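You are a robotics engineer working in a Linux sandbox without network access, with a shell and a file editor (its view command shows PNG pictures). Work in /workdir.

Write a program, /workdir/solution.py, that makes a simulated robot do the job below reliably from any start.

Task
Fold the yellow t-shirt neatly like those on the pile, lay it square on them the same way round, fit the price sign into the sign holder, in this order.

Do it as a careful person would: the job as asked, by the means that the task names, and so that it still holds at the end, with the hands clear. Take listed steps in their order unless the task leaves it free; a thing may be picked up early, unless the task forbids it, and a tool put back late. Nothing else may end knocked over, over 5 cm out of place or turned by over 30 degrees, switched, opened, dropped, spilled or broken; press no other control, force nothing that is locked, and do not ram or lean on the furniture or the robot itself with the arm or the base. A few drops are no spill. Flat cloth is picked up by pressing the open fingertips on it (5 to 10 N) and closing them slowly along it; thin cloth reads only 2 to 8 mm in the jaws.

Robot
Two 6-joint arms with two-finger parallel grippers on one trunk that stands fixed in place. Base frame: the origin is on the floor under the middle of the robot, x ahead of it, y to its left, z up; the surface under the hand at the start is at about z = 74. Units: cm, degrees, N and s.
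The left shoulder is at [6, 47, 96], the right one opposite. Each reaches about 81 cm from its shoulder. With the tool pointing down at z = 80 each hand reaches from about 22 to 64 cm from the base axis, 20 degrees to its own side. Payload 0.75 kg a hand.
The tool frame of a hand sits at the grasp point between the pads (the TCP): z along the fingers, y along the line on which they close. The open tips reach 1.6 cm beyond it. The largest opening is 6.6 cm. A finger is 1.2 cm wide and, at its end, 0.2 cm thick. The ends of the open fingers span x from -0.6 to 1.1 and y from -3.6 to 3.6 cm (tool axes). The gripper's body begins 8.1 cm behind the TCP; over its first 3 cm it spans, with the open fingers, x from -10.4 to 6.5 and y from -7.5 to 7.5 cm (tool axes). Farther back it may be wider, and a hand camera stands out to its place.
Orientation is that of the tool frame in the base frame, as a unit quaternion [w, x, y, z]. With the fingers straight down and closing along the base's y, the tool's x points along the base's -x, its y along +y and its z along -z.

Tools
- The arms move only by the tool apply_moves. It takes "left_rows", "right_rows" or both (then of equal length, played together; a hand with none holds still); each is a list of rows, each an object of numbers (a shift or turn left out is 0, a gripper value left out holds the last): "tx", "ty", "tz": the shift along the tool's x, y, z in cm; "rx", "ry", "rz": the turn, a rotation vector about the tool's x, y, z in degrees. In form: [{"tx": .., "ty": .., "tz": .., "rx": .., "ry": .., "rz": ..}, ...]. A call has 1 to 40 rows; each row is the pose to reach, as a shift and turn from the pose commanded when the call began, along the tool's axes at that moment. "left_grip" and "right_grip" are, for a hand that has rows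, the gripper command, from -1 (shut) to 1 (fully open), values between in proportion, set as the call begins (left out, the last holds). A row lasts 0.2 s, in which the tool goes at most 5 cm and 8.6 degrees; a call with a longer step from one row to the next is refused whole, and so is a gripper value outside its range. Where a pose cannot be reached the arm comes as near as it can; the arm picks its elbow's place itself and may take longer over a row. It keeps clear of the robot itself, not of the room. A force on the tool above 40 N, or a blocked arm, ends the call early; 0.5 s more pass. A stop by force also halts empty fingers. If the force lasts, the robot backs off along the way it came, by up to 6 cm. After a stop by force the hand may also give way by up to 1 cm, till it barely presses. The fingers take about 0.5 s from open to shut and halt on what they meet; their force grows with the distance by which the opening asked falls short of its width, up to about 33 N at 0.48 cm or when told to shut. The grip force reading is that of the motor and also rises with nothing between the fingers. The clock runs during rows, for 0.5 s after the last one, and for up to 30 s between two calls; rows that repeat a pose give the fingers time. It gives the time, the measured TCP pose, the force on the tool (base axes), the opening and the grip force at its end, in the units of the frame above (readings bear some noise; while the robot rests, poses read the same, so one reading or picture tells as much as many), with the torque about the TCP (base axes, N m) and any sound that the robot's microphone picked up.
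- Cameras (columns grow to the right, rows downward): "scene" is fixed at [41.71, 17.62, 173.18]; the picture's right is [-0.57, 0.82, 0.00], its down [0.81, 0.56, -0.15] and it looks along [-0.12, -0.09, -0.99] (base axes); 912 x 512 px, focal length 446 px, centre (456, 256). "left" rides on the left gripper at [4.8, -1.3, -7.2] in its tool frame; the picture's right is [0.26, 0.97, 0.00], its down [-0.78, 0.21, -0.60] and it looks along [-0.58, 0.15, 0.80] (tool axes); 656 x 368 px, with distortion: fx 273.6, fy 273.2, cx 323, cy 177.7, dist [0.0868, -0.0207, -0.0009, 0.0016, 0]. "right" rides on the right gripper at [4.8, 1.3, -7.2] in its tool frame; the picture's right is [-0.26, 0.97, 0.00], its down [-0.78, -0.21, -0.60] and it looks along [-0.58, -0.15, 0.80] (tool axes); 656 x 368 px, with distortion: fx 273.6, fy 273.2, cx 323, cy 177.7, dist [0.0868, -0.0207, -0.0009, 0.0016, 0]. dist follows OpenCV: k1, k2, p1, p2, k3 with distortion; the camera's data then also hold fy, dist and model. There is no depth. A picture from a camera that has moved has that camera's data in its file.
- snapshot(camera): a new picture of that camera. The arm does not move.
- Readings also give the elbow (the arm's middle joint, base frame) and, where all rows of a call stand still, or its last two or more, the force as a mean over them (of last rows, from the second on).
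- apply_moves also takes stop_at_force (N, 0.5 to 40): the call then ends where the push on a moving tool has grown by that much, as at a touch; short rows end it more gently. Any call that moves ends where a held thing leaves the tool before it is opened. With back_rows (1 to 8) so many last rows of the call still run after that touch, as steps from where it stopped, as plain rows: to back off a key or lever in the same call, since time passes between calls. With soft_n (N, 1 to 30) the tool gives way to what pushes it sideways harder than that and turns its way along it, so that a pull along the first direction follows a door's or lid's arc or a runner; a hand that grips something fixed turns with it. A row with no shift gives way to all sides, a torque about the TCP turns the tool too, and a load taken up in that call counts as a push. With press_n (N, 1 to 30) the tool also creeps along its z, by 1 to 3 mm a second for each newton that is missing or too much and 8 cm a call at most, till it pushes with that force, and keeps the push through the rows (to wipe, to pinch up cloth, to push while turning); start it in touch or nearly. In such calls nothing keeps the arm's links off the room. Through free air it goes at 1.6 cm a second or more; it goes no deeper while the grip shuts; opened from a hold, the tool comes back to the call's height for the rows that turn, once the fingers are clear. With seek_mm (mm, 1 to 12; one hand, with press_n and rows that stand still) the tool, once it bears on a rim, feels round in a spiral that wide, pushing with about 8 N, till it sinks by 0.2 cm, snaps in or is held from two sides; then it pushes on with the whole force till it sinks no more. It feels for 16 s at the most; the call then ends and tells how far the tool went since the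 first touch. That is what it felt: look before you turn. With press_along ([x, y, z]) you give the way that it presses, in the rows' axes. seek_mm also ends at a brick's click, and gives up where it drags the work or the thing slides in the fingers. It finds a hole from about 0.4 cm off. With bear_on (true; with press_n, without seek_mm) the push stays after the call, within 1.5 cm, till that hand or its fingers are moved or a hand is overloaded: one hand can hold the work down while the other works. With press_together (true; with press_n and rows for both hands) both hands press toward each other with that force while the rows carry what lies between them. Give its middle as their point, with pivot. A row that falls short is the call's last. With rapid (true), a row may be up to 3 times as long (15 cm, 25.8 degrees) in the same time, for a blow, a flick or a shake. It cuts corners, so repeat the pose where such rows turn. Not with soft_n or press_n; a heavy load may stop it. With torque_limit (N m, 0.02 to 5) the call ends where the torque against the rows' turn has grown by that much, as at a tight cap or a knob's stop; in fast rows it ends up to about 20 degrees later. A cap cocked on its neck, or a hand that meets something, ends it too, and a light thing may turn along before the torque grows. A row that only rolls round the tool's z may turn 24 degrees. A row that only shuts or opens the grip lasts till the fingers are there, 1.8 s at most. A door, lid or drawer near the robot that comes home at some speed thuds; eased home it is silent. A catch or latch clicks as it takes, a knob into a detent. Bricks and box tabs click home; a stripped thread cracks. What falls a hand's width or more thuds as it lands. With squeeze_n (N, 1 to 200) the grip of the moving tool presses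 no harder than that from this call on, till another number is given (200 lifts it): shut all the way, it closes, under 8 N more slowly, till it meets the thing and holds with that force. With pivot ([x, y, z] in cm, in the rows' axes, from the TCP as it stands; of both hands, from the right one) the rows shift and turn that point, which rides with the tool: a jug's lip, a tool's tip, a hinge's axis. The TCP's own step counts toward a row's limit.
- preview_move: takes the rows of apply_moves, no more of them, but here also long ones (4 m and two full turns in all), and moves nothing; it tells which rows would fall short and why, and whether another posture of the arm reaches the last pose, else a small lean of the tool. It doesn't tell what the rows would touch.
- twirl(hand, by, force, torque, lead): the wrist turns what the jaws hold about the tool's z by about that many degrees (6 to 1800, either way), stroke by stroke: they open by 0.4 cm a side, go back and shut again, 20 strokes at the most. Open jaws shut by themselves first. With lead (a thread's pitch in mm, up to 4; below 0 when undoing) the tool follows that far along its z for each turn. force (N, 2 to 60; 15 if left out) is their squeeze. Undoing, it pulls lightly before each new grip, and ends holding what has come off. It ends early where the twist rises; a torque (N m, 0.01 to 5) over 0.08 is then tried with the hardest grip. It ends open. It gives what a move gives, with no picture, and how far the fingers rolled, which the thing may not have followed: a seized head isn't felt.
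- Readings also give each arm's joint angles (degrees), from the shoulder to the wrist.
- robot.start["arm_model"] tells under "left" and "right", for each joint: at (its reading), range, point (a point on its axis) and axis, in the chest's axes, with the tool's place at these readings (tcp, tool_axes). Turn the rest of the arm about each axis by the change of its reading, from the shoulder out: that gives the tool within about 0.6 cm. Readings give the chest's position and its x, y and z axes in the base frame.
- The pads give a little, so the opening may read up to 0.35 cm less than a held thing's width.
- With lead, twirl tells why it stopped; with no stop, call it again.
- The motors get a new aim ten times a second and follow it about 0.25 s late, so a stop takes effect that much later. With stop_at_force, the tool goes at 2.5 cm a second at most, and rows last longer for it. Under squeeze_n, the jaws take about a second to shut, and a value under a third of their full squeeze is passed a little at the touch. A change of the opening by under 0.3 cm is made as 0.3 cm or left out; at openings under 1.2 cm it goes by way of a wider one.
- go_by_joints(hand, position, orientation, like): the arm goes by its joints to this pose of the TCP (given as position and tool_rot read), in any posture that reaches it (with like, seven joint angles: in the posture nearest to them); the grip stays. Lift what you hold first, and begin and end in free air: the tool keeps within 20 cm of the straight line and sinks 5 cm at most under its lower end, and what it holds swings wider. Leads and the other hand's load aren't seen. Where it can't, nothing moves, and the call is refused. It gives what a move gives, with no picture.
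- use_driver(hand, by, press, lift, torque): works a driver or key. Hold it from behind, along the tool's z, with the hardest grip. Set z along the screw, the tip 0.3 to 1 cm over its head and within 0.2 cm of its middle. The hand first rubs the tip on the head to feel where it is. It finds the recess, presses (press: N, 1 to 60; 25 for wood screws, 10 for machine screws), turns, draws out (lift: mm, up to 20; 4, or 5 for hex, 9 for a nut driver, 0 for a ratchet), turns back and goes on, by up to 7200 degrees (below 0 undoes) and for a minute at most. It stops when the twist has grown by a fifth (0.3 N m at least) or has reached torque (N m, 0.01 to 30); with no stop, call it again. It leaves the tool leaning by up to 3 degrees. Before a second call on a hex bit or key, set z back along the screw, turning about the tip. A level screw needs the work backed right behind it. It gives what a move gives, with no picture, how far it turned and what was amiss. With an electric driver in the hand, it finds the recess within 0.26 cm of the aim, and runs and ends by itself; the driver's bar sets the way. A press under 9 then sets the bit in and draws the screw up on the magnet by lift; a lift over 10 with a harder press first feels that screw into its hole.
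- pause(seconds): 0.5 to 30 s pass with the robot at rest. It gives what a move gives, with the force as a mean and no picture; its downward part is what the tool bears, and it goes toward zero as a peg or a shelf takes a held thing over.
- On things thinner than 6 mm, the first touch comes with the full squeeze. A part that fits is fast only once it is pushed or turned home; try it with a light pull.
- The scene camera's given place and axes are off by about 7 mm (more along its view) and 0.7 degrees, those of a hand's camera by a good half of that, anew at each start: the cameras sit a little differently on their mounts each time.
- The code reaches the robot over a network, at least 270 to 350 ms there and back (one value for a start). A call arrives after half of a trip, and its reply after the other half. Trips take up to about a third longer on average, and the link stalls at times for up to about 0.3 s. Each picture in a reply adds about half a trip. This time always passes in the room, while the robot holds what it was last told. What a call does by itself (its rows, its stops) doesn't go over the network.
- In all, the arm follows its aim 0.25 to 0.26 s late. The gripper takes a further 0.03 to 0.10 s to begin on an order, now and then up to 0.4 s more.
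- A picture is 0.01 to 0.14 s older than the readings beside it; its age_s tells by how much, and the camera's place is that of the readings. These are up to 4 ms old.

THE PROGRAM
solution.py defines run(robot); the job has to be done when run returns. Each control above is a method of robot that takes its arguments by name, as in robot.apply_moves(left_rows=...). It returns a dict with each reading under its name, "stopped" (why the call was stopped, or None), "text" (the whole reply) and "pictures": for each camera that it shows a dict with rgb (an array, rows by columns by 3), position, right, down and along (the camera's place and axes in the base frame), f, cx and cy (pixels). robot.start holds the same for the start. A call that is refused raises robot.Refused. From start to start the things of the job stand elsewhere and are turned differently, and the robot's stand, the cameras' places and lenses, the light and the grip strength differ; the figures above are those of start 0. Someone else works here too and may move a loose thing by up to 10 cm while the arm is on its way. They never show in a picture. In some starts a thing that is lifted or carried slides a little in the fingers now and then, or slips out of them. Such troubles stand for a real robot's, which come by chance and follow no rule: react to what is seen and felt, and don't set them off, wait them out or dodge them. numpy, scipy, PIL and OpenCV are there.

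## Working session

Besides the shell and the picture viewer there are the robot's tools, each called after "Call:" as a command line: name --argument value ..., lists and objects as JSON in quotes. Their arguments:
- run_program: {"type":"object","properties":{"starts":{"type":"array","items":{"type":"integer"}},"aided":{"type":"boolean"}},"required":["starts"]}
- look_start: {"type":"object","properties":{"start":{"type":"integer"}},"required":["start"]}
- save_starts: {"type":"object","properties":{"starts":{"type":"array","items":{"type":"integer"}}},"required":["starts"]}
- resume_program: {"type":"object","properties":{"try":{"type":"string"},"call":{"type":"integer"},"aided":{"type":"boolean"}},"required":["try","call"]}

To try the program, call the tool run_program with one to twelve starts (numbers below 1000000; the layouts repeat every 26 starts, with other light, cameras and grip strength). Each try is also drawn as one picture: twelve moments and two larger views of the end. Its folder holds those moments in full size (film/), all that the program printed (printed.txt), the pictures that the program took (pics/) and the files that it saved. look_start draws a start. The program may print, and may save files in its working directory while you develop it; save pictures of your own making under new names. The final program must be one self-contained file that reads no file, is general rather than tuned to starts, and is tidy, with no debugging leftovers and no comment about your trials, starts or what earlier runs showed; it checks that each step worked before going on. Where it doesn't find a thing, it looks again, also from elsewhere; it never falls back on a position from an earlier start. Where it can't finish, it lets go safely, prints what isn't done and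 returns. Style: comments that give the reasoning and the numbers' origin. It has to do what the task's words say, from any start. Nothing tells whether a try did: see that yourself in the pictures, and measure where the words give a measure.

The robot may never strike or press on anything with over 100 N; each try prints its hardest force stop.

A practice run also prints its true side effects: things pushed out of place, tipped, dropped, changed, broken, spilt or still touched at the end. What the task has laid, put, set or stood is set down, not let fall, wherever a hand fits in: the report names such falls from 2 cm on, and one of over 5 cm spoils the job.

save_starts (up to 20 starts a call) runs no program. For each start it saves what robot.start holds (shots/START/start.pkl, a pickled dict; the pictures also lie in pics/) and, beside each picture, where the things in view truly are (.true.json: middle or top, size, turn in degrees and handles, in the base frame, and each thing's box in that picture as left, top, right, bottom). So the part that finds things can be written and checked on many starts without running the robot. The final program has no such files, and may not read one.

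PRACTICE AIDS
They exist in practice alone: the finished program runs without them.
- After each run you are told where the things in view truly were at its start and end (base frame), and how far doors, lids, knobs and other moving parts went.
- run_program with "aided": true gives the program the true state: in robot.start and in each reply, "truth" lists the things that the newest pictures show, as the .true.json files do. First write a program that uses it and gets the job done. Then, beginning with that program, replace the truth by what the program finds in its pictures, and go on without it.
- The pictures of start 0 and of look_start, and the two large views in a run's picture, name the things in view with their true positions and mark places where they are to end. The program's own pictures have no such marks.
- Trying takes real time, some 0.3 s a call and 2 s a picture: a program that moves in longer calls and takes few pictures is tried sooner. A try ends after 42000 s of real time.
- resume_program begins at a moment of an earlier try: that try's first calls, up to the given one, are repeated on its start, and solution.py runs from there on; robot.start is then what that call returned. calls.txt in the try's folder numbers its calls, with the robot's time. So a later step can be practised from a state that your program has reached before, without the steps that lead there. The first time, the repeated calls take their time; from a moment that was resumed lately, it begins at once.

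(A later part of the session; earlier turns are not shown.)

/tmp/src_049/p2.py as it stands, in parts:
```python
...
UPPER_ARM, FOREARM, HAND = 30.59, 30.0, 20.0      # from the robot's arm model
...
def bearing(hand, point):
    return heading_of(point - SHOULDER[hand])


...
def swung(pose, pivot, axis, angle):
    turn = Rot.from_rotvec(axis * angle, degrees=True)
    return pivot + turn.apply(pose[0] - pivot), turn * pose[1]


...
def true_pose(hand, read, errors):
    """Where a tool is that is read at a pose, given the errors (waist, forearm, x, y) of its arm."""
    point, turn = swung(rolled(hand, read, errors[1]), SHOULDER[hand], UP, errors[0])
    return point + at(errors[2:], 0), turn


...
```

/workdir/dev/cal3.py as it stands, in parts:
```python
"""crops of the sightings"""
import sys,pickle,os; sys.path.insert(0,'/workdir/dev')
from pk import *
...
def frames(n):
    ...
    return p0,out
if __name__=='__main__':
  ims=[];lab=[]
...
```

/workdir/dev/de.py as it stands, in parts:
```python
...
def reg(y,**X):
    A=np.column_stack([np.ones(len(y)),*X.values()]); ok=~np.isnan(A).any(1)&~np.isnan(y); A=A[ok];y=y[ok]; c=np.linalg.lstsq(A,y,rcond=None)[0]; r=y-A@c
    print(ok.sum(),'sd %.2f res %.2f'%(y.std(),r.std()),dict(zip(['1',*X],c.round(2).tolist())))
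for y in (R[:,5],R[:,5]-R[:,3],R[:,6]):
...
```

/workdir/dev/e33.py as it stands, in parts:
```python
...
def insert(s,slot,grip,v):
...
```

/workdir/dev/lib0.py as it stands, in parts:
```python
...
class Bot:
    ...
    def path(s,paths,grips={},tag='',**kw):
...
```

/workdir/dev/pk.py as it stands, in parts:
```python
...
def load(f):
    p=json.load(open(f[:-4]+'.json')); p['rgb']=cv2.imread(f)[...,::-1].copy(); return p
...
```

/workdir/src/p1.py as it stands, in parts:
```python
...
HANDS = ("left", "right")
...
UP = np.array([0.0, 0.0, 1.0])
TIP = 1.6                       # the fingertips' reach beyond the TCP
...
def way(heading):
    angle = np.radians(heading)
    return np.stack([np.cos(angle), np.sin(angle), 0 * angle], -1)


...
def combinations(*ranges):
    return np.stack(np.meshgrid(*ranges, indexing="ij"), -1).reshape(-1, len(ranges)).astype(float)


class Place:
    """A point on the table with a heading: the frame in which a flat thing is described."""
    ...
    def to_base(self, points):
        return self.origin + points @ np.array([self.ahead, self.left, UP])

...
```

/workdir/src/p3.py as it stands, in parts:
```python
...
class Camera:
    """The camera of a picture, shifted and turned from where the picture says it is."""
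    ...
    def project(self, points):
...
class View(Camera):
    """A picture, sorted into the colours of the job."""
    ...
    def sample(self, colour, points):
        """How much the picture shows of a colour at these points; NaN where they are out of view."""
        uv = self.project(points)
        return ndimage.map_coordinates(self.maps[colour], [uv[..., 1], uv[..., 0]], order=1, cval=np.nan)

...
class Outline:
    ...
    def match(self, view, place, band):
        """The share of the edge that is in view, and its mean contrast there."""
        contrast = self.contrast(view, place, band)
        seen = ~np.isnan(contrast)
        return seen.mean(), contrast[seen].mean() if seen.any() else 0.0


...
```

```bash
cd /workdir && cat > dev/cal4.py <<'EOF'
import sys,pickle,os; sys.path.insert(0,'/workdir/dev')
from cal3 import *
np.set_printoptions(precision=2,suppress=True,linewidth=240,sign=' ',floatmode='fixed')
if not os.path.exists('/tmp/cal_b.pkl'):
    for n,d in D.items():
        p0,F=frames(n); empty=View(p0); d['bg']=[]
        for h,(p,t),px,q,j in d['sight']:
            tip=p+TIP*t.apply(UP); ray=np.array([*((px-empty.centre)/empty.focal),1])@empty.axes; seen=empty.position+ray*(tip[2]-empty.position[2])/ray[2]
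            g=Place(seen,bearing(h,seen)).to_base(combinations(np.arange(0,1.3,.15),np.arange(-1,1.1,.15),[tip[2]]))
            d['bg'].append(np.nanmean(empty.sample('grey',g)))
    pickle.dump(D,open('/tmp/cal_b.pkl','wb'))
D=pickle.load(open('/tmp/cal_b.pkl','rb'))
def tp(h,read,e):
    p,t=read; ax=way(bearing(h,p)-90)
    p,t=swung((p,t),p-HAND*t.apply(UP),ax,e[4]); p=p-way(bearing(h,p))*HAND*np.radians(e[4])
    return true_pose(h,(p,t),e[:4])
def jac(d,S):
    def f(x):
        cam=Camera(d['pic'],x[:3],Rot.from_rotvec(x[3:6],degrees=True)); E=dict(zip(HANDS,x[6:].reshape(2,5))); o=[]
        for h,read,px,q,j in S:
            p,t=tp(h,read,E[h]); tip=p+TIP*t.apply(UP); o.append((cam.project(tip)-px)/cam.focal*(cam.position-tip)[2])
        for m in ('holder','sign','pile'):
            px,P=d['marks'][m]; ray=np.array([*((px-cam.centre)/cam.focal),1])@cam.axes; o.append((cam.position+ray*(P[2]-cam.position[2])/ray[2]-P)[:2])
        return np.concatenate(o)
    c=np.array(d['cal']); x0=np.r_[c[1:11],0,c[11:15],0]; f0=f(x0); J=np.stack([(f(x0+0.01*e)-f0)/0.01 for e in np.eye(16)],1)
    return f0-J@x0,J
LIN={n:jac(d,d['sight']) for n,d in D.items()}
def solve(n,bg,sp,sxy,sn=0.15):
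    d=D[n]; f0,J=LIN[n]; keep=np.repeat(np.array(d['bg'])<bg,2); A,b=J[:-6][keep],f0[:-6][keep]
    Pm=np.diag(1/np.r_[.6,.6,1,.6,.6,.6,1.3,.6,sxy,sxy,sp,1.3,.6,sxy,sxy,sp]); Pm[7,6]=Pm[12,11]=3.2/.6
    w=np.ones(len(b))
    for _ in range(8):
        x=np.linalg.lstsq(np.r_[Pm,A*w[:,None]/sn],np.r_[np.zeros(16),-b*w/sn],rcond=None)[0]
        r=((A@x+b)/sn).reshape(-1,2); w=np.repeat((1+(r**2).sum(1)/9)**-0.3,2)
    return x,(f0[-6:]+J[-6:]@x).reshape(3,2),np.sqrt(np.mean(r**2))*sn
if __name__=='__main__':
  print(np.sort(np.concatenate([d['bg'] for d in D.values()]))[-60:])
  for bg in (2,0.25,0.1):
    for sp in (0.01,0.7,1.5,3):
      for sxy in (0.15,0.3):
        R=[solve(n,bg,sp,sxy) for n in D]; E=np.array([r[1] for r in R]); m=E[:,[0,2]].mean(1)
        print(bg,sp,sxy,'mean',m.mean(0),'sd',m.std(0),'max',np.abs(m).max(0),'res %.2f'%np.mean([r[2] for r in R]))
  for n in sorted(D,key=lambda n:n%26):
    x,e,r=solve(n,.25,1.5,.2); e0=solve(n,2,.01,.3)[1]; print('%2d %3d'%(n%26,n),e0[[0,2]].mean(0),e[[0,2]].mean(0),x[6:11],x[11:],'%.2f'%r)
EOF
python3 dev/cal4.py
```

```text
[ 0.01  0.01  0.01  0.01  0.01  0.01  0.01  0.01  0.02  0.02  0.02  0.02  0.02  0.02  0.02  0.02  0.02  0.03  0.03  0.03  0.03  0.03  0.03  0.04  0.04  0.04  0.05  0.05  0.06  0.07  0.09  0.10  0.12  0.13  0.14  0.20  0.21  0.21  0.22
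  0.24  0.25  0.35  0.35  0.40  0.49  0.61  0.61  0.62  0.63  0.64  0.70  0.76  0.76  0.79  0.79  0.85  0.86  0.90  0.91  0.92]
2 0.01 0.15 mean [ 0.06 -0.07] sd [ 0.41  0.36] max [ 1.00  0.80] res 0.31
2 0.01 0.3 mean [ 0.03 -0.09] sd [ 0.44  0.34] max [ 1.05  0.80] res 0.30
2 0.7 0.15 mean [ 0.06 -0.01] sd [ 0.33  0.37] max [ 0.84  1.15] res 0.29
2 0.7 0.3 mean [ 0.04 -0.02] sd [ 0.35  0.37] max [ 0.92  1.22] res 0.28
2 1.5 0.15 mean [ 0.05  0.05] sd [ 0.30  0.43] max [ 0.70  1.48] res 0.28
2 1.5 0.3 mean [ 0.03  0.03] sd [ 0.31  0.43] max [ 0.77  1.51] res 0.27
2 3 0.15 mean [ 0.03  0.07] sd [ 0.30  0.49] max [ 0.67  1.65] res 0.28
2 3 0.3 mean [ 0.01  0.06] sd [ 0.31  0.48] max [ 0.69  1.65] res 0.27
0.25 0.01 0.15 mean [ 0.08 -0.07] sd [ 0.42  0.34] max [ 1.05  0.80] res 0.18
0.25 0.01 0.3 mean [ 0.05 -0.09] sd [ 0.45  0.32] max [ 1.10  0.80] res 0.17
0.25 0.7 0.15 mean [ 0.09 -0.01] sd [ 0.35  0.35] max [ 0.91  1.15] res 0.16
0.25 0.7 0.3 mean [ 0.07 -0.03] sd [ 0.37  0.35] max [ 0.97  1.11] res 0.15
0.25 1.5 0.15 mean [ 0.08  0.04] sd [ 0.32  0.42] max [ 0.82  1.47] res 0.15
0.25 1.5 0.3 mean [ 0.06  0.03] sd [ 0.32  0.41] max [ 0.80  1.38] res 0.14
0.25 3 0.15 mean [ 0.07  0.06] sd [ 0.31  0.47] max [ 0.82  1.63] res 0.14
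0.25 3 0.3 mean [ 0.05  0.05] sd [ 0.31  0.46] max [ 0.79  1.52] res 0.13
0.1 0.01 0.15 mean [ 0.08 -0.08] sd [ 0.44  0.34] max [ 1.05  0.80] res 0.11
0.1 0.01 0.3 mean [ 0.05 -0.09] sd [ 0.47  0.32] max [ 1.10  0.80] res 0.11
0.1 0.7 0.15 mean [ 0.10 -0.02] sd [ 0.37  0.35] max [ 0.91  1.07] res 0.09
0.1 0.7 0.3 mean [ 0.07 -0.03] sd [ 0.39  0.35] max [ 0.97  1.11] res 0.09
0.1 1.5 0.15 mean [ 0.09  0.03] sd [ 0.33  0.41] max [ 0.82  1.48] res 0.08
0.1 1.5 0.3 mean [ 0.07  0.02] sd [ 0.34  0.41] max [ 0.80  1.48] res 0.07
0.1 3 0.15 mean [ 0.08  0.06] sd [ 0.33  0.47] max [ 0.82  1.73] res 0.08
0.1 3 0.3 mean [ 0.06  0.05] sd [ 0.33  0.46] max [ 0.79  1.69] res 0.07
 1 157 [ 0.03  0.28] [ 0.42  0.27] [ 0.27 -0.72 -0.02 -0.10  1.35] [ 0.12  0.07 -0.06  0.15 -1.18] 2.71
 1 235 [ 0.48 -0.23] [ 0.07  0.44] [ 0.01 -0.47 -0.03 -0.03  3.65] [ 0.05 -0.04  0.02  0.01 -0.75] 0.15
 1 287 [ 0.44 -0.18] [-0.08  0.45] [ 0.21 -0.89 -0.02 -0.12  3.87] [ 0.14 -0.22  0.01  0.11 -0.57] 0.16
 1 261 [ 1.01 -0.59] [ 0.72 -0.07] [ 0.10 -0.59 -0.16 -0.01  2.73] [-0.22  0.27  0.15 -0.04 -0.19] 0.05
 2 210 [-0.32 -0.25] [-0.21  0.04] [-0.13  0.29 -0.05  0.09  0.87] [ 0.01 -0.17  0.03 -0.06 -0.80] 0.06
 2 158 [-0.30 -0.12] [-0.06  0.39] [-0.05  0.25 -0.03  0.16  0.63] [ 0.01 -0.19  0.04 -0.14 -1.41] 0.09
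 4 212 [ 0.09  0.79] [ 0.25  1.44] [ 0.01  0.39 -0.02  0.22  1.21] [-2.21  6.84 -0.03 -0.21 -1.75] 0.14
 4 160 [-0.12  0.59] [-0.24  1.02] [-0.21  1.23  0.09  0.20  0.88] [-2.12  6.60 -0.06 -0.19 -0.69] 0.10
 5 213 [ 0.49  0.06] [ 0.55 -0.41] [ 0.03 -0.07  0.07 -0.08 -0.51] [ 0.94 -2.64 -0.08  0.11  0.98] 0.05
 5 161 [ 0.45 -0.10] [ 0.81 -0.52] [ 0.09 -0.21  0.06 -0.09 -0.83] [ 0.84 -2.20 -0.08  0.16  0.72] 0.09
 8 268 [-0.30 -0.75] [-0.36 -0.55] [ 0.88 -2.66  0.08  0.01  0.75] [ 1.04 -3.41 -0.07 -0.01 -0.23] 0.06
 8 216 [ 0.15 -0.50] [ 0.25 -0.23] [ 0.93 -3.03  0.02 -0.01  0.33] [ 0.97 -3.16  0.00  0.02 -0.80] 0.08
 8 164 [-0.15 -0.66] [-0.15 -0.53] [ 0.90 -2.87  0.02 -0.00  0.45] [ 1.04 -3.39 -0.05  0.00 -0.21] 0.05
 8 190 [-0.21 -0.80] [-0.18 -0.48] [ 0.90 -2.78  0.00  0.04  0.90] [ 1.06 -3.48 -0.04 -0.01 -0.82] 0.08
 9 243 [ 0.36  0.19] [ 0.30 -0.01] [ 0.00 -0.17  0.01 -0.09 -0.32] [ 0.60 -1.76 -0.02  0.09  0.49] 0.05
 9 217 [ 0.53  0.07] [ 0.62 -0.10] [ 0.08 -0.39  0.03 -0.09 -0.74] [ 0.54 -1.42 -0.09  0.07  0.35] 0.06
10 244 [-0.33 -0.02] [ 0.02 -0.14] [-0.74  2.66  0.09  0.02 -1.11] [ 0.30 -0.76 -0.12 -0.02 -0.29] 0.06
10 270 [-0.19 -0.02] [ 0.36 -0.27] [-0.75  2.60  0.10 -0.00 -0.88] [ 0.20 -0.36 -0.12  0.01 -0.36] 0.05
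12 246 [ 0.01  0.26] [-0.03  0.11] [-0.97  3.14  0.00 -0.05 -0.55] [-0.26  0.80  0.01  0.02  0.35] 0.04
13 247 [-0.19 -0.12] [ 0.00 -0.14] [-0.37  1.23 -0.01  0.01 -0.50] [ 0.30 -0.92 -0.01 -0.04 -0.46] 0.04
13 221 [-0.13 -0.66] [ 0.06  0.01] [-0.35  1.15 -0.06  0.03  0.35] [ 0.26 -1.03  0.01 -0.06 -0.71] 0.07
13 169 [ 0.24 -0.10] [ 0.33  0.15] [-0.25  0.86  0.02  0.00 -0.08] [ 0.35 -1.15  0.00  0.00 -1.09] 0.02
15 249 [-0.21 -0.01] [-0.08  0.27] [ 1.10 -3.20  0.02  0.21  0.42] [-0.56  1.58 -0.04 -0.19 -0.71] 0.07
16 224 [-0.74  0.27] [-0.43  0.01] [-0.20  0.68  0.00  0.09 -1.30] [ 1.15 -3.77 -0.02 -0.07 -0.01] 0.07
16 302 [-0.24  0.42] [-0.23  0.24] [ 0.04 -0.13 -0.00 -0.00 -0.58] [ 1.01 -3.45  0.06  0.04  0.26] 0.11
16 250 [-0.63  0.06] [-0.40  0.54] [-0.02  0.15  0.04  0.08  0.14] [ 1.23 -4.04 -0.05 -0.08 -1.54] 0.09
16 172 [-0.03 -0.32] [ 0.10 -0.51] [-0.24  0.97  0.03  0.11 -0.72] [ 0.99 -3.27 -0.02 -0.13  0.95] 0.07
17 251 [ 0.25  0.21] [ 0.08  0.39] [ 0.52 -1.65  0.06 -0.01  0.96] [ 0.26 -0.60 -0.08 -0.03  0.16] 0.06
17 225 [ 0.39 -0.27] [ 0.20 -0.18] [ 0.44 -1.40  0.00  0.04  0.56] [ 0.29 -1.21  0.02 -0.12  0.69] 0.10
17 173 [ 0.21 -0.27] [ 0.03 -0.33] [ 0.61 -1.63  0.03  0.05  0.53] [ 0.20 -0.50 -0.08  0.00  0.64] 0.09
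17 199 [ 0.45  0.17] [ 0.33  0.16] [ 0.51 -1.74  0.06 -0.04  0.30] [ 0.24 -0.51 -0.08  0.02  0.36] 0.06
18 304 [ 0.35 -0.31] [ 0.29 -0.20] [ 0.35 -1.01  0.02  0.06  0.42] [-0.27  0.86 -0.01 -0.04 -0.14] 0.03
18 226 [ 0.10 -0.26] [ 0.04  0.10] [ 0.51 -1.35  0.03  0.08  0.80] [-0.21  0.48 -0.05 -0.13 -0.65] 0.07
18 174 [-0.13 -0.51] [-0.20 -0.20] [ 0.00 -0.53 -0.09 -0.14  1.38] [-0.20  0.70  0.08  0.09 -0.87] 0.32
19 175 [-0.55 -0.23] [ 0.02  0.22] [ 0.20 -0.36  0.01  0.15 -0.98] [ 0.75 -2.60 -0.02 -0.14 -1.66] 0.08
19 253 [-0.72 -0.00] [-0.27 -0.31] [-0.17  0.85  0.04  0.21 -1.82] [ 0.70 -2.40 -0.11 -0.23 -0.11] 0.12
19 305 [-1.00 -0.06] [-0.58 -0.61] [-0.17  0.91  0.02  0.15 -1.89] [ 0.54 -2.15  0.00 -0.19  0.57] 0.07
19 227 [-0.29 -0.07] [-0.05 -0.34] [-0.10  0.63  0.07  0.20 -1.15] [ 0.69 -2.30 -0.07 -0.18  0.69] 0.14
22 256 [ 0.44  0.07] [ 0.26  0.23] [ 0.45 -1.14  0.06  0.08  0.71] [-0.39  1.25 -0.03 -0.04  0.03] 0.06
23 231 [ 0.08 -0.46] [ 0.01  0.05] [-0.05  0.28 -0.03  0.00  1.15] [-0.20  0.60  0.02  0.01 -1.21] 0.07
24 310 [-0.54  0.30] [-0.42  0.60] [ 0.02  0.17  0.00  0.19  0.58] [-0.59  1.86 -0.04 -0.18 -0.62] 0.10
24 180 [-0.18  0.29] [ 0.06  0.53] [ 0.01  0.02  0.01  0.09 -0.38] [-0.68  1.96 -0.00 -0.16 -0.78] 0.08
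25 259 [ 1.05  0.02] [ 0.71 -0.03] [-0.80  2.52  0.05 -0.11  0.73] [ 0.04 -0.01 -0.02  0.14  0.89] 0.11
25 233 [ 0.58 -0.05] [ 0.16  0.28] [-0.75  2.41  0.06 -0.14  1.45] [ 0.42 -0.77 -0.10  0.18  0.13] 0.10
25 181 [ 0.50 -0.00] [ 0.29 -0.17] [-1.11  3.78  0.15  0.02  0.11] [ 0.12 -0.25 -0.13 -0.06  1.09] 0.15
```

```bash
cd /workdir && python3 dev/ce.py 043 046 048 050 > /tmp/ce.txt; python3 - <<'EOF'
import numpy as np,re
R=[]
for l in open('/tmp/ce.txt'):
    if not re.match(r'0\d\d ',l): continue
    q=[float(x) for x in re.findall(r'-?\d+\.?\d*|nan',l)]; R.append(q)
R=np.array(R); X=np.load('/tmp/xr.npy')
rows=[]
for r in R:
    x=X[(X[:,0]==r[0])&(X[:,1]==r[1])][0]
    if r[11]<15: continue
    v=r[9:11]; vm=v.mean() if v[0]<2.3 else v[1]
    rows.append([r[1],r[8],vm,v[1],r[11],x[21],x[21]-r[11],x[2]])
A=np.array(rows); np.set_printoptions(precision=2,suppress=True)
print(len(A),'mean',A.mean(0),'sd',A.std(0))
def reg(y,xs,name):
    M=np.c_[np.ones(len(y)),xs]; c=np.linalg.lstsq(M,y,rcond=None)[0]; print(name,c,'sd %.2f -> %.2f'%(y.std(),(y-M@c).std()))
reg(A[:,2],A[:,[1]],'hemerr~holder')
for k,nm in((4,'neck'),(5,'hemR'),(6,'diff')):
    reg(A[:,k],A[:,[1]],nm+'~holder'); reg(A[:,k],A[:,[2]],nm+'~hemerr'); reg(A[:,k],A[:,[2,7]],nm+'~hemerr,heading')
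EOF
cat src/p6.py
```

```text
41 mean [224.22    nan   0.55   0.6   20.16  20.5    0.34 -47.04] sd [45.1    nan  0.61  0.64  0.93  0.87  1.45 14.28]
 ** On entry to DLASCL parameter number  4 had an illegal value
 ** On entry to DLASCL parameter number  4 had an illegal value
 ** On entry to DLASCL parameter number  4 had an illegal value
 ** On entry to DLASCL parameter number  4 had an illegal value
 ** On entry to DLASCL parameter number  5 had an illegal value
 ** On entry to DLASCL parameter number  4 had an illegal value

    # ------------------------------------------------------------ the sign

    def sign_grip(self, place):
        """The tool's turn for a sign at that place: in its plane, tipped just enough for the holder."""
        holder = self.room.holder
        tilt = next((tilt for tilt in range(0, 45, 5) if posture("right", holder(0, 0, 85), aim(holder.heading, tilt))[0] > 1), 45)
        return aim(place.heading, tilt)

    def close_view(self, place):
        """The right hand's view of a place, from where its open fingers frame it."""
        turn = self.sign_grip(place)
        back = 2 + 3 * np.linalg.norm(turn.apply(UP)[:2])         # a tipped hand looks farther ahead
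        point, turn = leaned("right", place(-back, 0, 84.5), turn, 0.5)
        if np.linalg.norm(self.arms.pose("right")[0] - point) > 25:
            self.arms.go("right", leaned("right", at(point, 95), turn))
        self.arms.go("right", leaned("right", point + UP * 3, turn), jaws=6.6)
        self.arms.settle("right", (point, turn), tries=2, step=2, hold=1)
        return self.hand_view("right")

    def straddle(self, place, floor):
        """Bring the open fingertips down on both sides of a sign that stands on that floor, to
        half its height. False if they meet something on the way."""
        arms, pose = self.arms, (place(0, 0, floor + SIGN_HIGH / 2 + TIP), self.sign_grip(place))
        arms.settle("right", (pose[0] + UP * 5, pose[1]), tries=2, step=2, jaws=4.5)
        return arms.creep("right", pose, (3.3, 1.5, 0, 0), stop_at_force=18) and np.linalg.norm(pose[0] - arms.pose("right")[0]) < 1

    def shut_on_sign(self):
        self.arms.set_jaws({"right": 0})
        self.taken_at["right"] = self.arms.pose("right")

    def rise(self):
        """Draw the hand straight up, by just enough to clear the sign or the holder."""
        self.arms.creep("right", self.arms.pose("right"), (1.2, 1.6, 2.6, 4.2))

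    def leave_sign(self):
        """Open the jaws a little, so that the sign comes to rest but can't topple. Then clear it."""
        arms = self.arms
        for more in (0.6, 2.5):
            arms.set_jaws({"right": arms.opening("right") + more})
        self.rise()
        arms.lift(["right"], 4)
        self.taken_at.clear()

    def holds_sign(self, width=SIGN_THICK):
        return abs(self.arms.opening("right") - width) < 0.45

    def find_sign_again(self):
        room = self.room
        room.sign = self.find("sign", lambda view: find_sign(view, room.holder), room.sign.origin, room.holder(-10), room.holder(10))
        log('SIGN', room.sign)  #DEV

    def take_sign(self, sign, floor):
        """Lift the sign that stands there. Gives the grip: its foot and turn in the tool's frame;
        None if it isn't held."""
        if self.straddle(sign, floor):
            self.shut_on_sign()
            point, turn = self.arms.pose("right")
            upright = aim(heading_of(turn.apply([0, 1, 0])) - 90)
            foot = sign(0, 0, floor) - point
            foot -= upright.apply([0, 1, 0]) * (foot @ upright.apply([0, 1, 0]))     # the jaws centre it
            if self.holds_sign():
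                self.rise()
            if self.holds_sign():
                return turn.inv().apply(foot), turn.inv() * upright
        self.leave_sign()
        return None

    def pick_sign(self):
        """Take the sign from the table by its top. Gives the grip."""
        room = self.room
        for _ in range(8):
            view = self.close_view(room.sign)
            sign, look = fit_closely(view, room.sign, SIGN_TOP_LOOK, FALLEN_SIGN_LOOK)
            if look is FALLEN_SIGN_LOOK:
                self.stand_sign_up(top_edge(view, sign))
            elif look is SIGN_TOP_LOOK:
                grip = self.take_sign(Place(sign.origin, nearest_turn(sign.heading, room.holder.heading)), TABLE)
                if grip:
                    return grip
            self.find_sign_again()
        raise Trouble("the sign cannot be picked up")

    def stand_sign_up(self, lying):
        """Take the fallen sign across its width, and stand it aside with the hand tipped the other
        way. Where the arm has no room for that, the sign is laid there with its top toward the arm."""
        arms, room = self.arms, self.room
        goal, options = room.sign_aside(), []
        for tilt, roll in combinations(range(-30, 51, 5), (0, 180)):
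            point, turn = touching(lying(1, 0, TABLE + 0.1), lying.heading + 180, tilt)
            point = point + UP * max(TABLE + 0.1 - point[2] + TIP * np.cos(np.radians(tilt)), 0)
            pick = (point, turn * Rot.from_euler("z", roll, degrees=True))
            foot, ease = lying(-SIGN_HIGH / 2, 0, TABLE + SIGN_THICK / 2) - point, room.ease(pick)
            for upright, yaw in combinations((0, 1), range(0, 360, 20)) if ease > 0 else ():
                change = Rot.from_euler("z", yaw, degrees=True) * Rot.from_rotvec(-90 * upright * lying.left, degrees=True)
                put = (goal(0, 0, TABLE + SIGN_THICK / 2 * (1 - upright)) - change.apply(foot), change * pick[1])
                spare, askew = min(ease, room.ease(put)), abs(wrap(lying.heading + yaw + 180 - bearing("right", goal.origin)))
                if spare > 0:
                    options.append((min(spare, 1.5) + (3 if upright else -askew / 30) - change.magnitude() / 5, len(options), pick, put))
        if not options:
            raise Trouble("the fallen sign lies out of reach")
        pick, put = max(options)[2:]
        log('STAND UP', pick[0], pick[1].apply(UP), put[0], put[1].apply(UP))  #DEV
        arms.touch_down({"right": pick}, {"right": 6.6})
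        self.shut_on_sign()
        # If the jaws tip the sign onto its side, the same move still brings its top up.
        if self.holds_sign(SIGN_WIDE) or self.holds_sign():
            arms.go("right", *[leaned("right", at(point, 84), turn, 0.5) for point, turn in (pick, put)], step=3)
            self.set_down(put)
            room.sign = goal
        else:
            self.release(["right"], 6.6)

    def set_down(self, pose):
        """Lower the sign till it rests on the table, with the hand in about this pose, and let go."""
        arms = self.arms
        arms.creep("right", pose, (3, 1.5, 0.5), stop_at_force=14)
        arms.press("right", 4)
        # A sign that has slid in the fingers lands early, by half its height at most.
        if arms.pose("right")[0][2] > pose[0][2] + SIGN_HIGH / 2:
            raise Trouble("the arm cannot set the sign down")
        self.leave_sign()

    @staticmethod
    def sign_pose(place, z, grip):
        """The tool's pose that puts the held sign's foot at that place and height."""
        foot, upright = grip
        turn = aim(place.heading) * upright.inv()
        return at(place.origin, z) - turn.apply(foot), turn

    def stand_sign_aside(self, grip):
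        """Stand the held sign on a free part of the table, and see that it stays."""
        place = self.room.sign_aside()
        self.arms.go("right", self.sign_pose(place, HOLDER_TOP + 4, grip), step=3)
        if self.holds_sign():
            self.set_down(self.sign_pose(place, TABLE, grip))
        self.room.sign = place
        self.find_sign_again()

    def insert_sign(self, slot, grip):
        """Lower the sign into the slot, feeling round for it if the sign lands on the rim.
        True if it has sunk in."""
        arms = self.arms

        def depth():
            point, turn = arms.pose("right")
            log('FOOT', point + turn.apply(grip[0]))  #DEV
            return HOLDER_TOP - (point + turn.apply(grip[0]))[2]

        arms.go("right", self.sign_pose(slot, HOLDER_TOP + 4, grip), step=3)
        if not self.holds_sign():
            return False
        arms.creep("right", self.sign_pose(slot, HOLDER_TOP, grip), (2.5, 1.4, 0.6, 0.1, -0.3))
        arms.play({"right": [arms.aimed["right"]] * 10}, **arms.pressing("right", 3))
        if depth() < 1 and self.holds_sign():
            arms.play({"right": [arms.aimed["right"]] * 8}, seek_mm=5, **arms.pressing("right", 4))
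        # The soft arm may be bent against the slot's side, and would spring back on letting go.
        arms.play({"right": [arms.aimed["right"]] * 8}, soft_n=1)
        return self.holds_sign() and depth() > 0.65

    def sign_is_home(self, slot):
        """Look at the sign in its holder, and right it between the jaws if it leans."""
        for _ in range(3):
            view = self.close_view(slot)
            slot, top = fit_closely(view, slot, HOLDER_LOOK)[0] or slot, fit_closely(view, slot, SEATED_SIGN_LOOK)[0]
            log('SEATED', top and slot.to_own(top.origin))  #DEV
            # Upright, its top is within 0.45 cm of the slot's middle. It is 0.6 cm or more off if
            # the sign has a corner caught on the rim, or leans sideways in the slot's play.
            if top and np.all(np.abs(slot.to_own(top.origin)[:2]) < (0.55, 0.5)):
                return True
            if self.straddle(slot, SLOT_FLOOR):
                self.arms.set_jaws({"right": SIGN_THICK + 0.2})
            self.leave_sign()
        return False

    def fit_sign(self):
        room = self.room
        self.find_sign_again()
        # After a miss the aim is varied by what the look at the holder may be off.
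        for count, offset in enumerate([(0, 0), (0, 0), (-0.3, 0.2), (0.3, -0.2), (-0.3, -0.2), (0.3, 0.2)]):
            slot = fit_closely(self.close_view(room.holder), room.holder, HOLDER_LOOK)[0] or room.holder
            grip = self.pick_sign()
            if self.insert_sign(Place(slot(*offset), slot.heading), grip):
                self.leave_sign()
                room.sign = slot
                if self.sign_is_home(slot):
                    return
                if count > 2:
                    raise Trouble("the sign looks askew in its holder")
                grip = self.take_sign(slot, SLOT_FLOOR)
            else:
                self.rise()
            if grip and self.holds_sign():
                self.stand_sign_aside(grip)
            else:
                self.find_sign_again()
        raise Trouble("the sign does not go into the slot")

    # ------------------------------------------------------------ the whole

    def attempt(self, what, step):
        """Carry out a step and clear the hands. If it fails, say what is not done, and why."""
        try:
            step()
        except (Trouble, self.robot.Refused) as trouble:
            print(f"Not done: {what}; {trouble}.")
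            log('TROUBLE', trouble)  #DEV
            return False
        finally:
            self.let_go()
        return True


def run(robot):
    job = Job(robot)
    if job.attempt("any part of the job", job.survey):
        # The pile goes back to its place, and the sign into its holder, even if the fold fails.
        done = [job.attempt("folding the t-shirt onto the pile", job.fold_shirt),
                job.attempt("pushing the pile back", job.push_pile),
                job.attempt("fitting the price sign", job.fit_sign),
                # The sign may have stood in the way of a push.
                job.attempt("leaving the pile in its place", job.return_pile)]
        if all(done):
            print("Done: the t-shirt lies folded on the pile, and the price sign is in its holder.")/workdir/dev/ce.py:20: RuntimeWarning: Mean of empty slice
  out=np.array(out); print(np.nanmean(out,0),np.nanstd(out,0))
numpy/lib/_nanfunctions_impl.py:2015: RuntimeWarning: Degrees of freedom <= 0 for slice.
  var = nanvar(a, axis=axis, dtype=dtype, out=out, ddof=ddof,
Traceback (most recent call last):
  File "<stdin>", line 17, in <module>
  File "<stdin>", line 16, in reg
numpy.linalg.LinAlgError: SVD did not converge in Linear Least Squares
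```

```bash
cd /workdir && sed -n 72,198p src/p3.py; sed -n 254,460p src/p3.py
```

```text
    @classmethod
    def cells(cls, points):
        cells = np.round((points - cls.POINTS[0, 0])[..., :2] / cls.STEP).astype(np.int32)
        return np.clip(cells, 0, np.array(cls.POINTS.shape[:2], np.int32) - 1)

    @classmethod
    def read(cls, chart, points):
        return chart[tuple(np.moveaxis(cls.cells(points), -1, 0))]

    @classmethod
    def blobs(cls, mask, least):
        """The connected parts of at least that area (cm2), each as its points, largest first."""
        labels, count = ndimage.label(mask)
        sizes = np.bincount(labels.ravel(), minlength=count + 1) * cls.STEP ** 2
        return [cls.POINTS[labels == k] for k in np.argsort(-sizes) if k and sizes[k] >= least]


class Outline:
    """The edge of an upright prism, to be matched against the edge of a colour in a picture.

    corners run counter-clockwise in the thing's own frame. A side that faces the camera ends in
    the picture at the thing's foot, any other at its top.
    """
    STEPS = np.array([-1, -0.6, -0.2, 0.2, 0.6, 1])[:, None, None]      # across an edge, from within

    def __init__(self, colour, corners, foot, top, closed=True, spacing=0.5):
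        corners = np.array(corners, float)
        points, normals = [], []
        for a, b in list(zip(corners, np.roll(corners, -1, 0)))[:None if closed else -1]:
            count = max(1, round(np.linalg.norm(b - a) / spacing))
            points += [[*(a + (b - a) * (i + 0.5) / count), 0] for i in range(count)]
            normals += [unit(vec(b[1] - a[1], a[0] - b[0], 0))] * count
        self.colour, self.foot, self.top = colour, foot, top
        self.corners, self.points, self.normals = np.pad(corners, ((0, 0), (0, 1))), np.array(points), np.array(normals)

    def edge(self, view, place):
        """Points along the edge as the camera sees it, and the outward directions there."""
        points = place.to_base(self.points)
        normals = place.to_base(self.normals) - place.origin
        points[:, 2] = np.where(np.sum((view.position - points) * normals, -1) > 0, self.foot, self.top)
        return points, normals

    def contrast(self, view, place, band):
        """Per edge point, the colour's share just inside minus just outside; NaN if unseen."""
        points, normals = self.edge(view, place)
        shares = view.sample(self.colour, points + normals * self.STEPS * band)
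        return shares[:3].mean(0) - shares[3:].mean(0)

    def match(self, view, place, band):
        """The share of the edge that is in view, and its mean contrast there."""
        contrast = self.contrast(view, place, band)
        seen = ~np.isnan(contrast)
        return seen.mean(), contrast[seen].mean() if seen.any() else 0.0


class Block(Outline):
    """The outline of a small box, whose upright edges are a large part of what is seen."""

    def edge(self, view, place):
        rays = np.vstack([place.to_base(self.corners + UP * z) for z in (self.foot, self.top)]) - view.position
        level = view.position + rays * (self.top - view.position[2]) / rays[:, 2:]
        hull = level[cv2.convexHull(level[:, :2].astype(np.float32), returnPoints=False).ravel()]
        sides = np.roll(hull, -1, 0) - hull
        lengths = np.linalg.norm(sides, axis=1)
        along = (np.arange(len(self.points)) + 0.5) / len(self.points) * lengths.sum()
        side = np.searchsorted(np.cumsum(lengths), along)
        ahead = sides[side] / lengths[side, None]
        return hull[side] + ahead * (along - (np.cumsum(lengths) - lengths)[side])[:, None], np.cross(ahead, UP)


def descend(cost, start, steps):
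    start = np.array(start, float)
    simplex = np.vstack([start, start + np.diag(steps)])
    return minimize(cost, start, method="Nelder-Mead",
                    options={"initial_simplex": simplex, "xatol": 0.01, "fatol": 0.01})


def fit(view, outlines, guesses, bands):
    """The place, near one of the guesses, where the outlines match best; bands narrow in turn."""
    def cost(x, band):
        return -sum(np.nansum(outline.contrast(view, Place(x, x[2]), band)) for outline in outlines)

    size = np.linalg.norm(outlines[0].points, axis=1).mean()
    found = sorted(([*guess.origin[:2], guess.heading] for guess in guesses), key=lambda x: cost(x, bands[0]))[:4]
    for band in bands:
        fits = [descend(lambda x: cost(x, band), x, [band, band, np.degrees(band / size)]) for x in found]
        found = [min(fits, key=lambda result: result.fun).x]
    return Place(found[0], found[0][2])


def box(long, wide):
    return [(-long / 2, -wide / 2), (long / 2, -wide / 2), (long / 2, wide / 2), (-long / 2, wide / 2)]


def mirrored(right_half):
    return right_half + [(ahead, -left) for ahead, left in right_half[::-1]]


def print_outlines(neck, z):
    """The sun and the blue mountain on the chest, for a shirt with its neck points that far ahead."""
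    sun = [(neck - 12 + 1.5 * np.cos(a), -2.35 + 1.5 * np.sin(a)) for a in np.arange(12) * np.pi / 6]
    mountain = [(neck - 17.2, 0.3), (neck - 15.3, -0.6), (neck - 13, 1.0), (neck - 13, 2.4), (neck - 17.2, 5.2)]
    return [Outline("sun", sun, z, z), Outline("mountain", mountain, z, z)]


def top_outlines(z):
    """The sign's top face from close behind it, and the edge where its darker end face begins."""
    corners = box(SIGN_WIDE, SIGN_THICK)
    return [Outline("sign top", corners, z, z, spacing=0.2), Outline("light", corners[::-3], z, z, closed=False, spacing=0.3)]


# A folded shirt from above, about the middle of its box, collar ahead.
FOLDED = mirrored([(-11, -4), (-10.3, -8.4), (0, -8.9), (8.8, -9), (9.6, -6.9), (11, -5.1), (9.9, -2)])
PILE_LOOK = [Outline("cloth", FOLDED, TABLE + 1, PILE_TOP - 0.3), *print_outlines(11, PILE_TOP)]
PACKET_LOOK = print_outlines(10.5, STACK_TOP)
# The spread shirt's lower half, about the middle of its hem.
FLAT_LOOK = [Outline("cloth", [(20, 15.5), (0, 15.5), (0, -15.5), (20, -15.5)], TABLE, TABLE + 0.4, closed=False)]
# The print of the doubled shirt on the pile, about the middle of its fold.
DOUBLED_LOOK = print_outlines(NECK, PILE_TOP + 1)
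HOLDER_LOOK = [Block("holder", box(HOLDER_LONG, HOLDER_WIDE), TABLE + 0.5, HOLDER_TOP, spacing=0.25)]
# The lower half of the standing sign mirrors the table's green.
SIGN_LOOK = [Block("sign", box(SIGN_WIDE, SIGN_THICK), TABLE + SIGN_HIGH / 2, TABLE + SIGN_HIGH, spacing=0.2)]
SIGN_TOP_LOOK, SEATED_SIGN_LOOK = top_outlines(TABLE + SIGN_HIGH), top_outlines(SLOT_FLOOR + SIGN_HIGH)
FALLEN_SIGN_LOOK = [Block("sign", box(SIGN_WIDE, SIGN_HIGH), TABLE + SIGN_THICK / 2, TABLE + SIGN_THICK, spacing=0.3)]


        for a, b in zip(corners, corners[1:]):
            points += list(np.linspace(a, b, 10)[1:-1])
            normals += [side * unit(np.cross(b - a, a - view.position))] * 8

    def contrast(shift, band):
        light = ramp(view.sample("light", points - turn.apply(shift) + normals * Outline.STEPS * band), -1.5, -0.3)
        return np.nan_to_num(light[3:] - light[:3]).mean(0)

    shift = max(combinations(*[np.arange(-1.6, 1.7, 0.4)] * 3), key=lambda shift: contrast(shift, 0.5).sum())
    for band in (0.5, 0.25, 0.1):
        shift = descend(lambda shift: -contrast(shift, band).sum(), shift, [band] * 3).x
    log('MOUNT', shift, contrast(shift, 0.15).reshape(2, -1).mean(1))  #DEV
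    return shift if contrast(shift, 0.15).reshape(2, -1).mean(1).min() > 0.35 else None


# ---------------------------------------------------------------- finding things

def table_top(view, z=TABLE):
    """The part of the chart at height z that has the table behind it."""
    green = Chart.blobs(Chart.of(view, "table", z) > 0.5, 30)
    mask = np.zeros(Chart.POINTS.shape[:2], np.uint8)
    if green:
        cells = Chart.cells(np.vstack([part for part in green if len(part) > len(green[0]) / 8]))
        cv2.fillConvexPoly(mask, cv2.convexHull(cells[:, ::-1].copy()), 1)
    return mask > 0


def best_small_thing(view, looks, blobs, band):
    """Fit each look to each blob. Gives the place that stands out best, or None."""
    found = []
    for blob in blobs:
        for look in looks:
            place = fit(view, look, [Place(blob.mean(0), heading) for heading in range(0, 180, 15)], (2 * band, band))
            seen, contrast = look[0].match(view, place, 2 * band)
            points, normals = look[0].edge(view, place)
            on_table = np.nanmean(view.sample("table", points + normals)) if seen else 0
            if seen > 0.7 and contrast > 0.48 and on_table > 0.4:
                found.append((contrast + 0.3 * on_table, len(found), place))
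    return max(found)[2] if found else None


def find_holder(view):
    brown = ndimage.binary_opening(Chart.of(view, "holder", HOLDER_TOP) > 0.5) & table_top(view, HOLDER_TOP)
    brown &= distance("right", Chart.POINTS) < 85
    blobs = [blob for blob in Chart.blobs(brown, 8) if len(blob) * Chart.STEP ** 2 < 70]
    found = best_small_thing(view, [HOLDER_LOOK], blobs, 0.4)
    return found and Place(found.origin, nearest_turn(found.heading, 90))


def fit_closely(view, near, *looks):
    """A small thing near that place in a hand camera's picture: its place and the look that fits
    it best, or twice None."""
    found = []
    for look in looks:
        turns = range(-30, 46, 15) if look is FALLEN_SIGN_LOOK else (-12, 0, 12)
        guesses = [Place(near(ahead, left), near.heading + turn)
                   for ahead, left, turn in combinations(range(-2, 3), np.arange(-2, 2.1, 0.5), turns)]
        place = fit(view, look, guesses, (0.6, 0.3, 0.15))
        seen, contrast = look[0].match(view, place, 0.3)
        if seen > 0.5 and contrast > 0.3:
            found.append((contrast, len(found), place, look))
    log('CLOSE', [(round(float(f[0]), 2), f[1], f[2], looks.index(f[3])) for f in sorted(found)[-1:]])  #DEV
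    return max(found)[2:] if found else (None, None)


def top_edge(view, lying):
    """The fallen sign's place, headed to its top edge: its pale text lies nearer to that."""
    own = combinations(*[np.arange(-2.1, 2.11, 0.05)] * 2, [TABLE + SIGN_THICK])
    light = np.nan_to_num(view.sample("light", lying.to_base(own)), nan=-9)
    text = own[light > (np.median(light) + np.percentile(light, 98)) / 2].mean(0)
    log('TEXT', lying, text)  #DEV
    return Place(lying.origin, lying.heading + nearest_turn(0, heading_of(text), 90))


def find_sign(view, holder):
    """The place of the sign, standing or fallen; None if it isn't seen."""
    dark = (Chart.of(view, "sign", TABLE + 4) > 0.5) & ndimage.binary_erosion(table_top(view, TABLE + 4), iterations=2)
    dark &= (holder.outside(Chart.POINTS, HOLDER_LONG, HOLDER_WIDE) > 0) & (distance("right", Chart.POINTS) < 85)
    blobs = [blob for blob in Chart.blobs(ndimage.binary_opening(dark), 2.5) if len(blob) * Chart.STEP ** 2 < 45]
    found = best_small_thing(view, [SIGN_LOOK, FALLEN_SIGN_LOOK], blobs, 0.35)
    return found and Place(found.origin, nearest_turn(found.heading, holder.heading))


def find_pile(view, near=None):
    """The pile's place, collar ahead: anywhere, or within 12 cm of where it was."""
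    cloth = ndimage.binary_fill_holes(Chart.of(view, "cloth", PILE_TOP) > 0.5)
    spots = Chart.POINTS[::8, ::8][ndimage.binary_dilation(cloth, iterations=16)[::8, ::8]]
    headings = range(-180, 180, 12) if near is None else near.heading + np.arange(-36, 37, 12)
    suns = [blob.mean(0) for blob in Chart.blobs(Chart.of(view, "sun", PILE_TOP) > 0.5, 2) if len(blob) < 300]
    guesses = [Place(sun + way(heading) + 2.35 * way(heading + 90), heading) for sun in suns for heading in headings]
    guesses += [Place(spot, heading) for spot in spots for heading in headings if abs(wrap(heading)) < 50]
    guesses = [guess for guess in guesses if near is None or np.linalg.norm(guess.origin - near.origin) < 12]
    if not guesses:
        return None
    place = fit(view, PILE_LOOK, guesses, (2, 1, 0.5))
    seen, contrast = PILE_LOOK[0].match(view, place, 1)
    log('   FIND PILE', place, seen, contrast)  #DEV
    return place if seen > 0.3 and contrast > 0.4 else None


class Likeness:
    """How the pile with the shirt on it looked at a known place, to find it again after a push."""
    POINTS = combinations(np.arange(-15, 15.1, 0.5), np.arange(-13, 13.1, 0.5), [STACK_TOP - 0.5])

    def __init__(self, view, place):
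        self.colours = self.read(view, place)

    def read(self, view, place):
        return np.array([view.sample(colour, place.to_base(self.POINTS)) for colour in ("cloth", "sun", "mountain")])

    def misfit(self, view, x):
        errors = np.sum((self.read(view, Place(x, x[2])) - self.colours) ** 2 * vec(1, 3, 3)[:, None], 0)
        return 1.0 if np.isnan(errors).mean() > 0.65 else np.nanmean(errors)

    def find(self, view, near):
        guesses = ([*guess.origin[:2], guess.heading] for guess in around(near, 12, 18))
        best = min((descend(lambda x: self.misfit(view, x), x, (1, 1, 4))
                    for x in sorted(guesses, key=lambda x: self.misfit(view, x))[:4]), key=lambda result: result.fun)
        log('   LIKENESS', best.x, best.fun)  #DEV
        return Place(best.x, best.x[2]) if best.fun < 0.12 else None


def around(place, spread, turn):
    """Places within that many cm and degrees of a place."""
    steps = np.arange(-spread, spread + 0.1, 2)
    return [Place(place(ahead, left), place.heading + angle)
            for ahead in steps for left in steps for angle in np.arange(-turn, turn + 0.1, 6)]


def loose_cloth(view, pile):
    """The points of the table that the loose shirt covers in the picture, or None."""
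    cloth = ndimage.binary_opening(ndimage.binary_fill_holes(Chart.of(view, "cloth", TABLE) > 0.5), iterations=2)
    hidden = np.zeros(cloth.shape, np.uint8)
    corners = np.pad(box(PILE_LONG + 2, PILE_WIDE + 2), ((0, 0), (0, 1)))
    rays = np.vstack([pile.to_base(corners + UP * z) for z in (TABLE, PILE_TOP)]) - view.position
    shadow = view.position + rays * (TABLE - view.position[2]) / rays[:, 2:]
    cv2.fillConvexPoly(hidden, cv2.convexHull(Chart.cells(shadow)[:, ::-1].copy()), 1)
    blobs = Chart.blobs(cloth & (hidden == 0) & table_top(view), 25)
    return blobs[0] if blobs else None


def sleeve_ends(cloth, skew=0.0):
    """The right and the left sleeve's end: the two points of the cloth that lie farthest apart.

    With a skew, the right one is the outermost in a direction turned by that angle.
    """
    hull = cloth[cv2.convexHull(cloth[:, :2].astype(np.float32), returnPoints=False).ravel()]
    gaps = np.linalg.norm(hull[:, None] - hull, axis=-1)
    right, left = sorted(hull[list(np.unravel_index(gaps.argmax(), gaps.shape))], key=lambda end: end[1])
    return hull[(hull @ way(heading_of(right - left) + skew)).argmax()], left


def whole_in_view(view, cloth):
    return all(view.sees(cloth + way(heading) * 1.5 + UP * TABLE).all() for heading in (0, 90, 180, 270))


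def blob_near(view, colour, z, point, radius):
    """The largest patch of a colour whose middle is near a point, or None."""
    blobs = Chart.blobs(Chart.of(view, colour, z) > 0.5, 2)
    return next((blob for blob in blobs if np.linalg.norm(blob.mean(0) - at(point, 0)) < radius), None)


def find_flat(view, guess):
    """The middle of the line for the cross fold, if the shirt lies spread out about there."""
    hem = fit(view, FLAT_LOOK, around(Place(guess(-HALF), guess.heading), 8, 18), (2, 1, 0.5))
    seen, contrast = FLAT_LOOK[0].match(view, hem, 1)
    mountain = blob_near(view, "mountain", TABLE + 1, hem(27, 2.5), 7)
    covered = 1 - np.mean(view.sample("table", hem.to_base(combinations((8, 16, 24, 27), range(-10, 11, 5), [TABLE]))) > 0.5)
    log('FLAT', guess, hem, seen, contrast, covered, None if mountain is None else np.percentile(hem.to_own(mountain)[:, :2], [5, 50], axis=0).ravel())  #DEV
    if seen < 0.5 or contrast < 0.4 or covered < 0.9:
        return None
    if mountain is None:
        # The shoulders, which were not held up, may lie flopped over the print. A shirt that is
        # rolled up hides it too, but is short and lies askew.
        line = Place(hem(HALF), hem.heading)
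        return line if guess.to_own(line.origin)[0] < 5.5 and guess.gap(line)[1] < 14 else None
    # The mountain's foot is 25.5 cm from the hem, unless the hem is tucked under.
    tucked = 25.5 - np.percentile(hem.to_own(mountain)[:, 0], 5)
    return Place(hem(HALF - tucked * (tucked > 1.5)), hem.heading)


def find_doubled(view, guess):
    """The middle of the fold, if the shirt lies doubled about there."""
    chest = fit(view, DOUBLED_LOOK, around(guess, 4, 12), (2, 1, 0.5))
    # The fold lies about half as askew as the print.
    heading = guess.heading + 0.6 * (chest.heading - guess.heading)
    fold = Place(chest(NECK - 14) - way(heading) * (NECK - 14), heading)
    seen, contrast = DOUBLED_LOOK[1].match(view, chest, 1)
    log('DOUBLED', guess, fold, guess.to_own(fold.origin)[:2], chest.heading - guess.heading, seen, contrast)  #DEV
    return fold if seen > 0.5 and contrast > 0.3 and guess.gap(fold)[0] < 4 else None


def hem_overhang(view, fold, planned):
    """How far the doubled shirt's hem reaches beyond its neck, at the right crease.

    Three things tell it, and their median counts: the hem's edge beside the shoulder, if it is in
    view; the fold's edge, and the place where the fold was laid down, which both lie about 0.7 cm
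    nearer to the print for each cm of overhang.
    """
    def edge(start, end, lefts):
        """Where bright cloth begins, on the way from start to end."""
        steps = np.linspace(start, end, 70)
        points = fold.to_base(combinations(steps, lefts, [PILE_TOP + 0.5]))
        bright = (view.sample("cloth", points) * np.exp(view.sample("light", points))).reshape(len(steps), -1).mean(1)
        return None if np.isnan(bright).any() else steps[(bright[6:] - bright[:-6]).argmax() + 3]

    hem, crease = edge(NECK + 4, NECK - 4, np.arange(-12.5, -10.5, 0.25)), edge(-3.5, 3, np.arange(-11, -5, 0.5))
```

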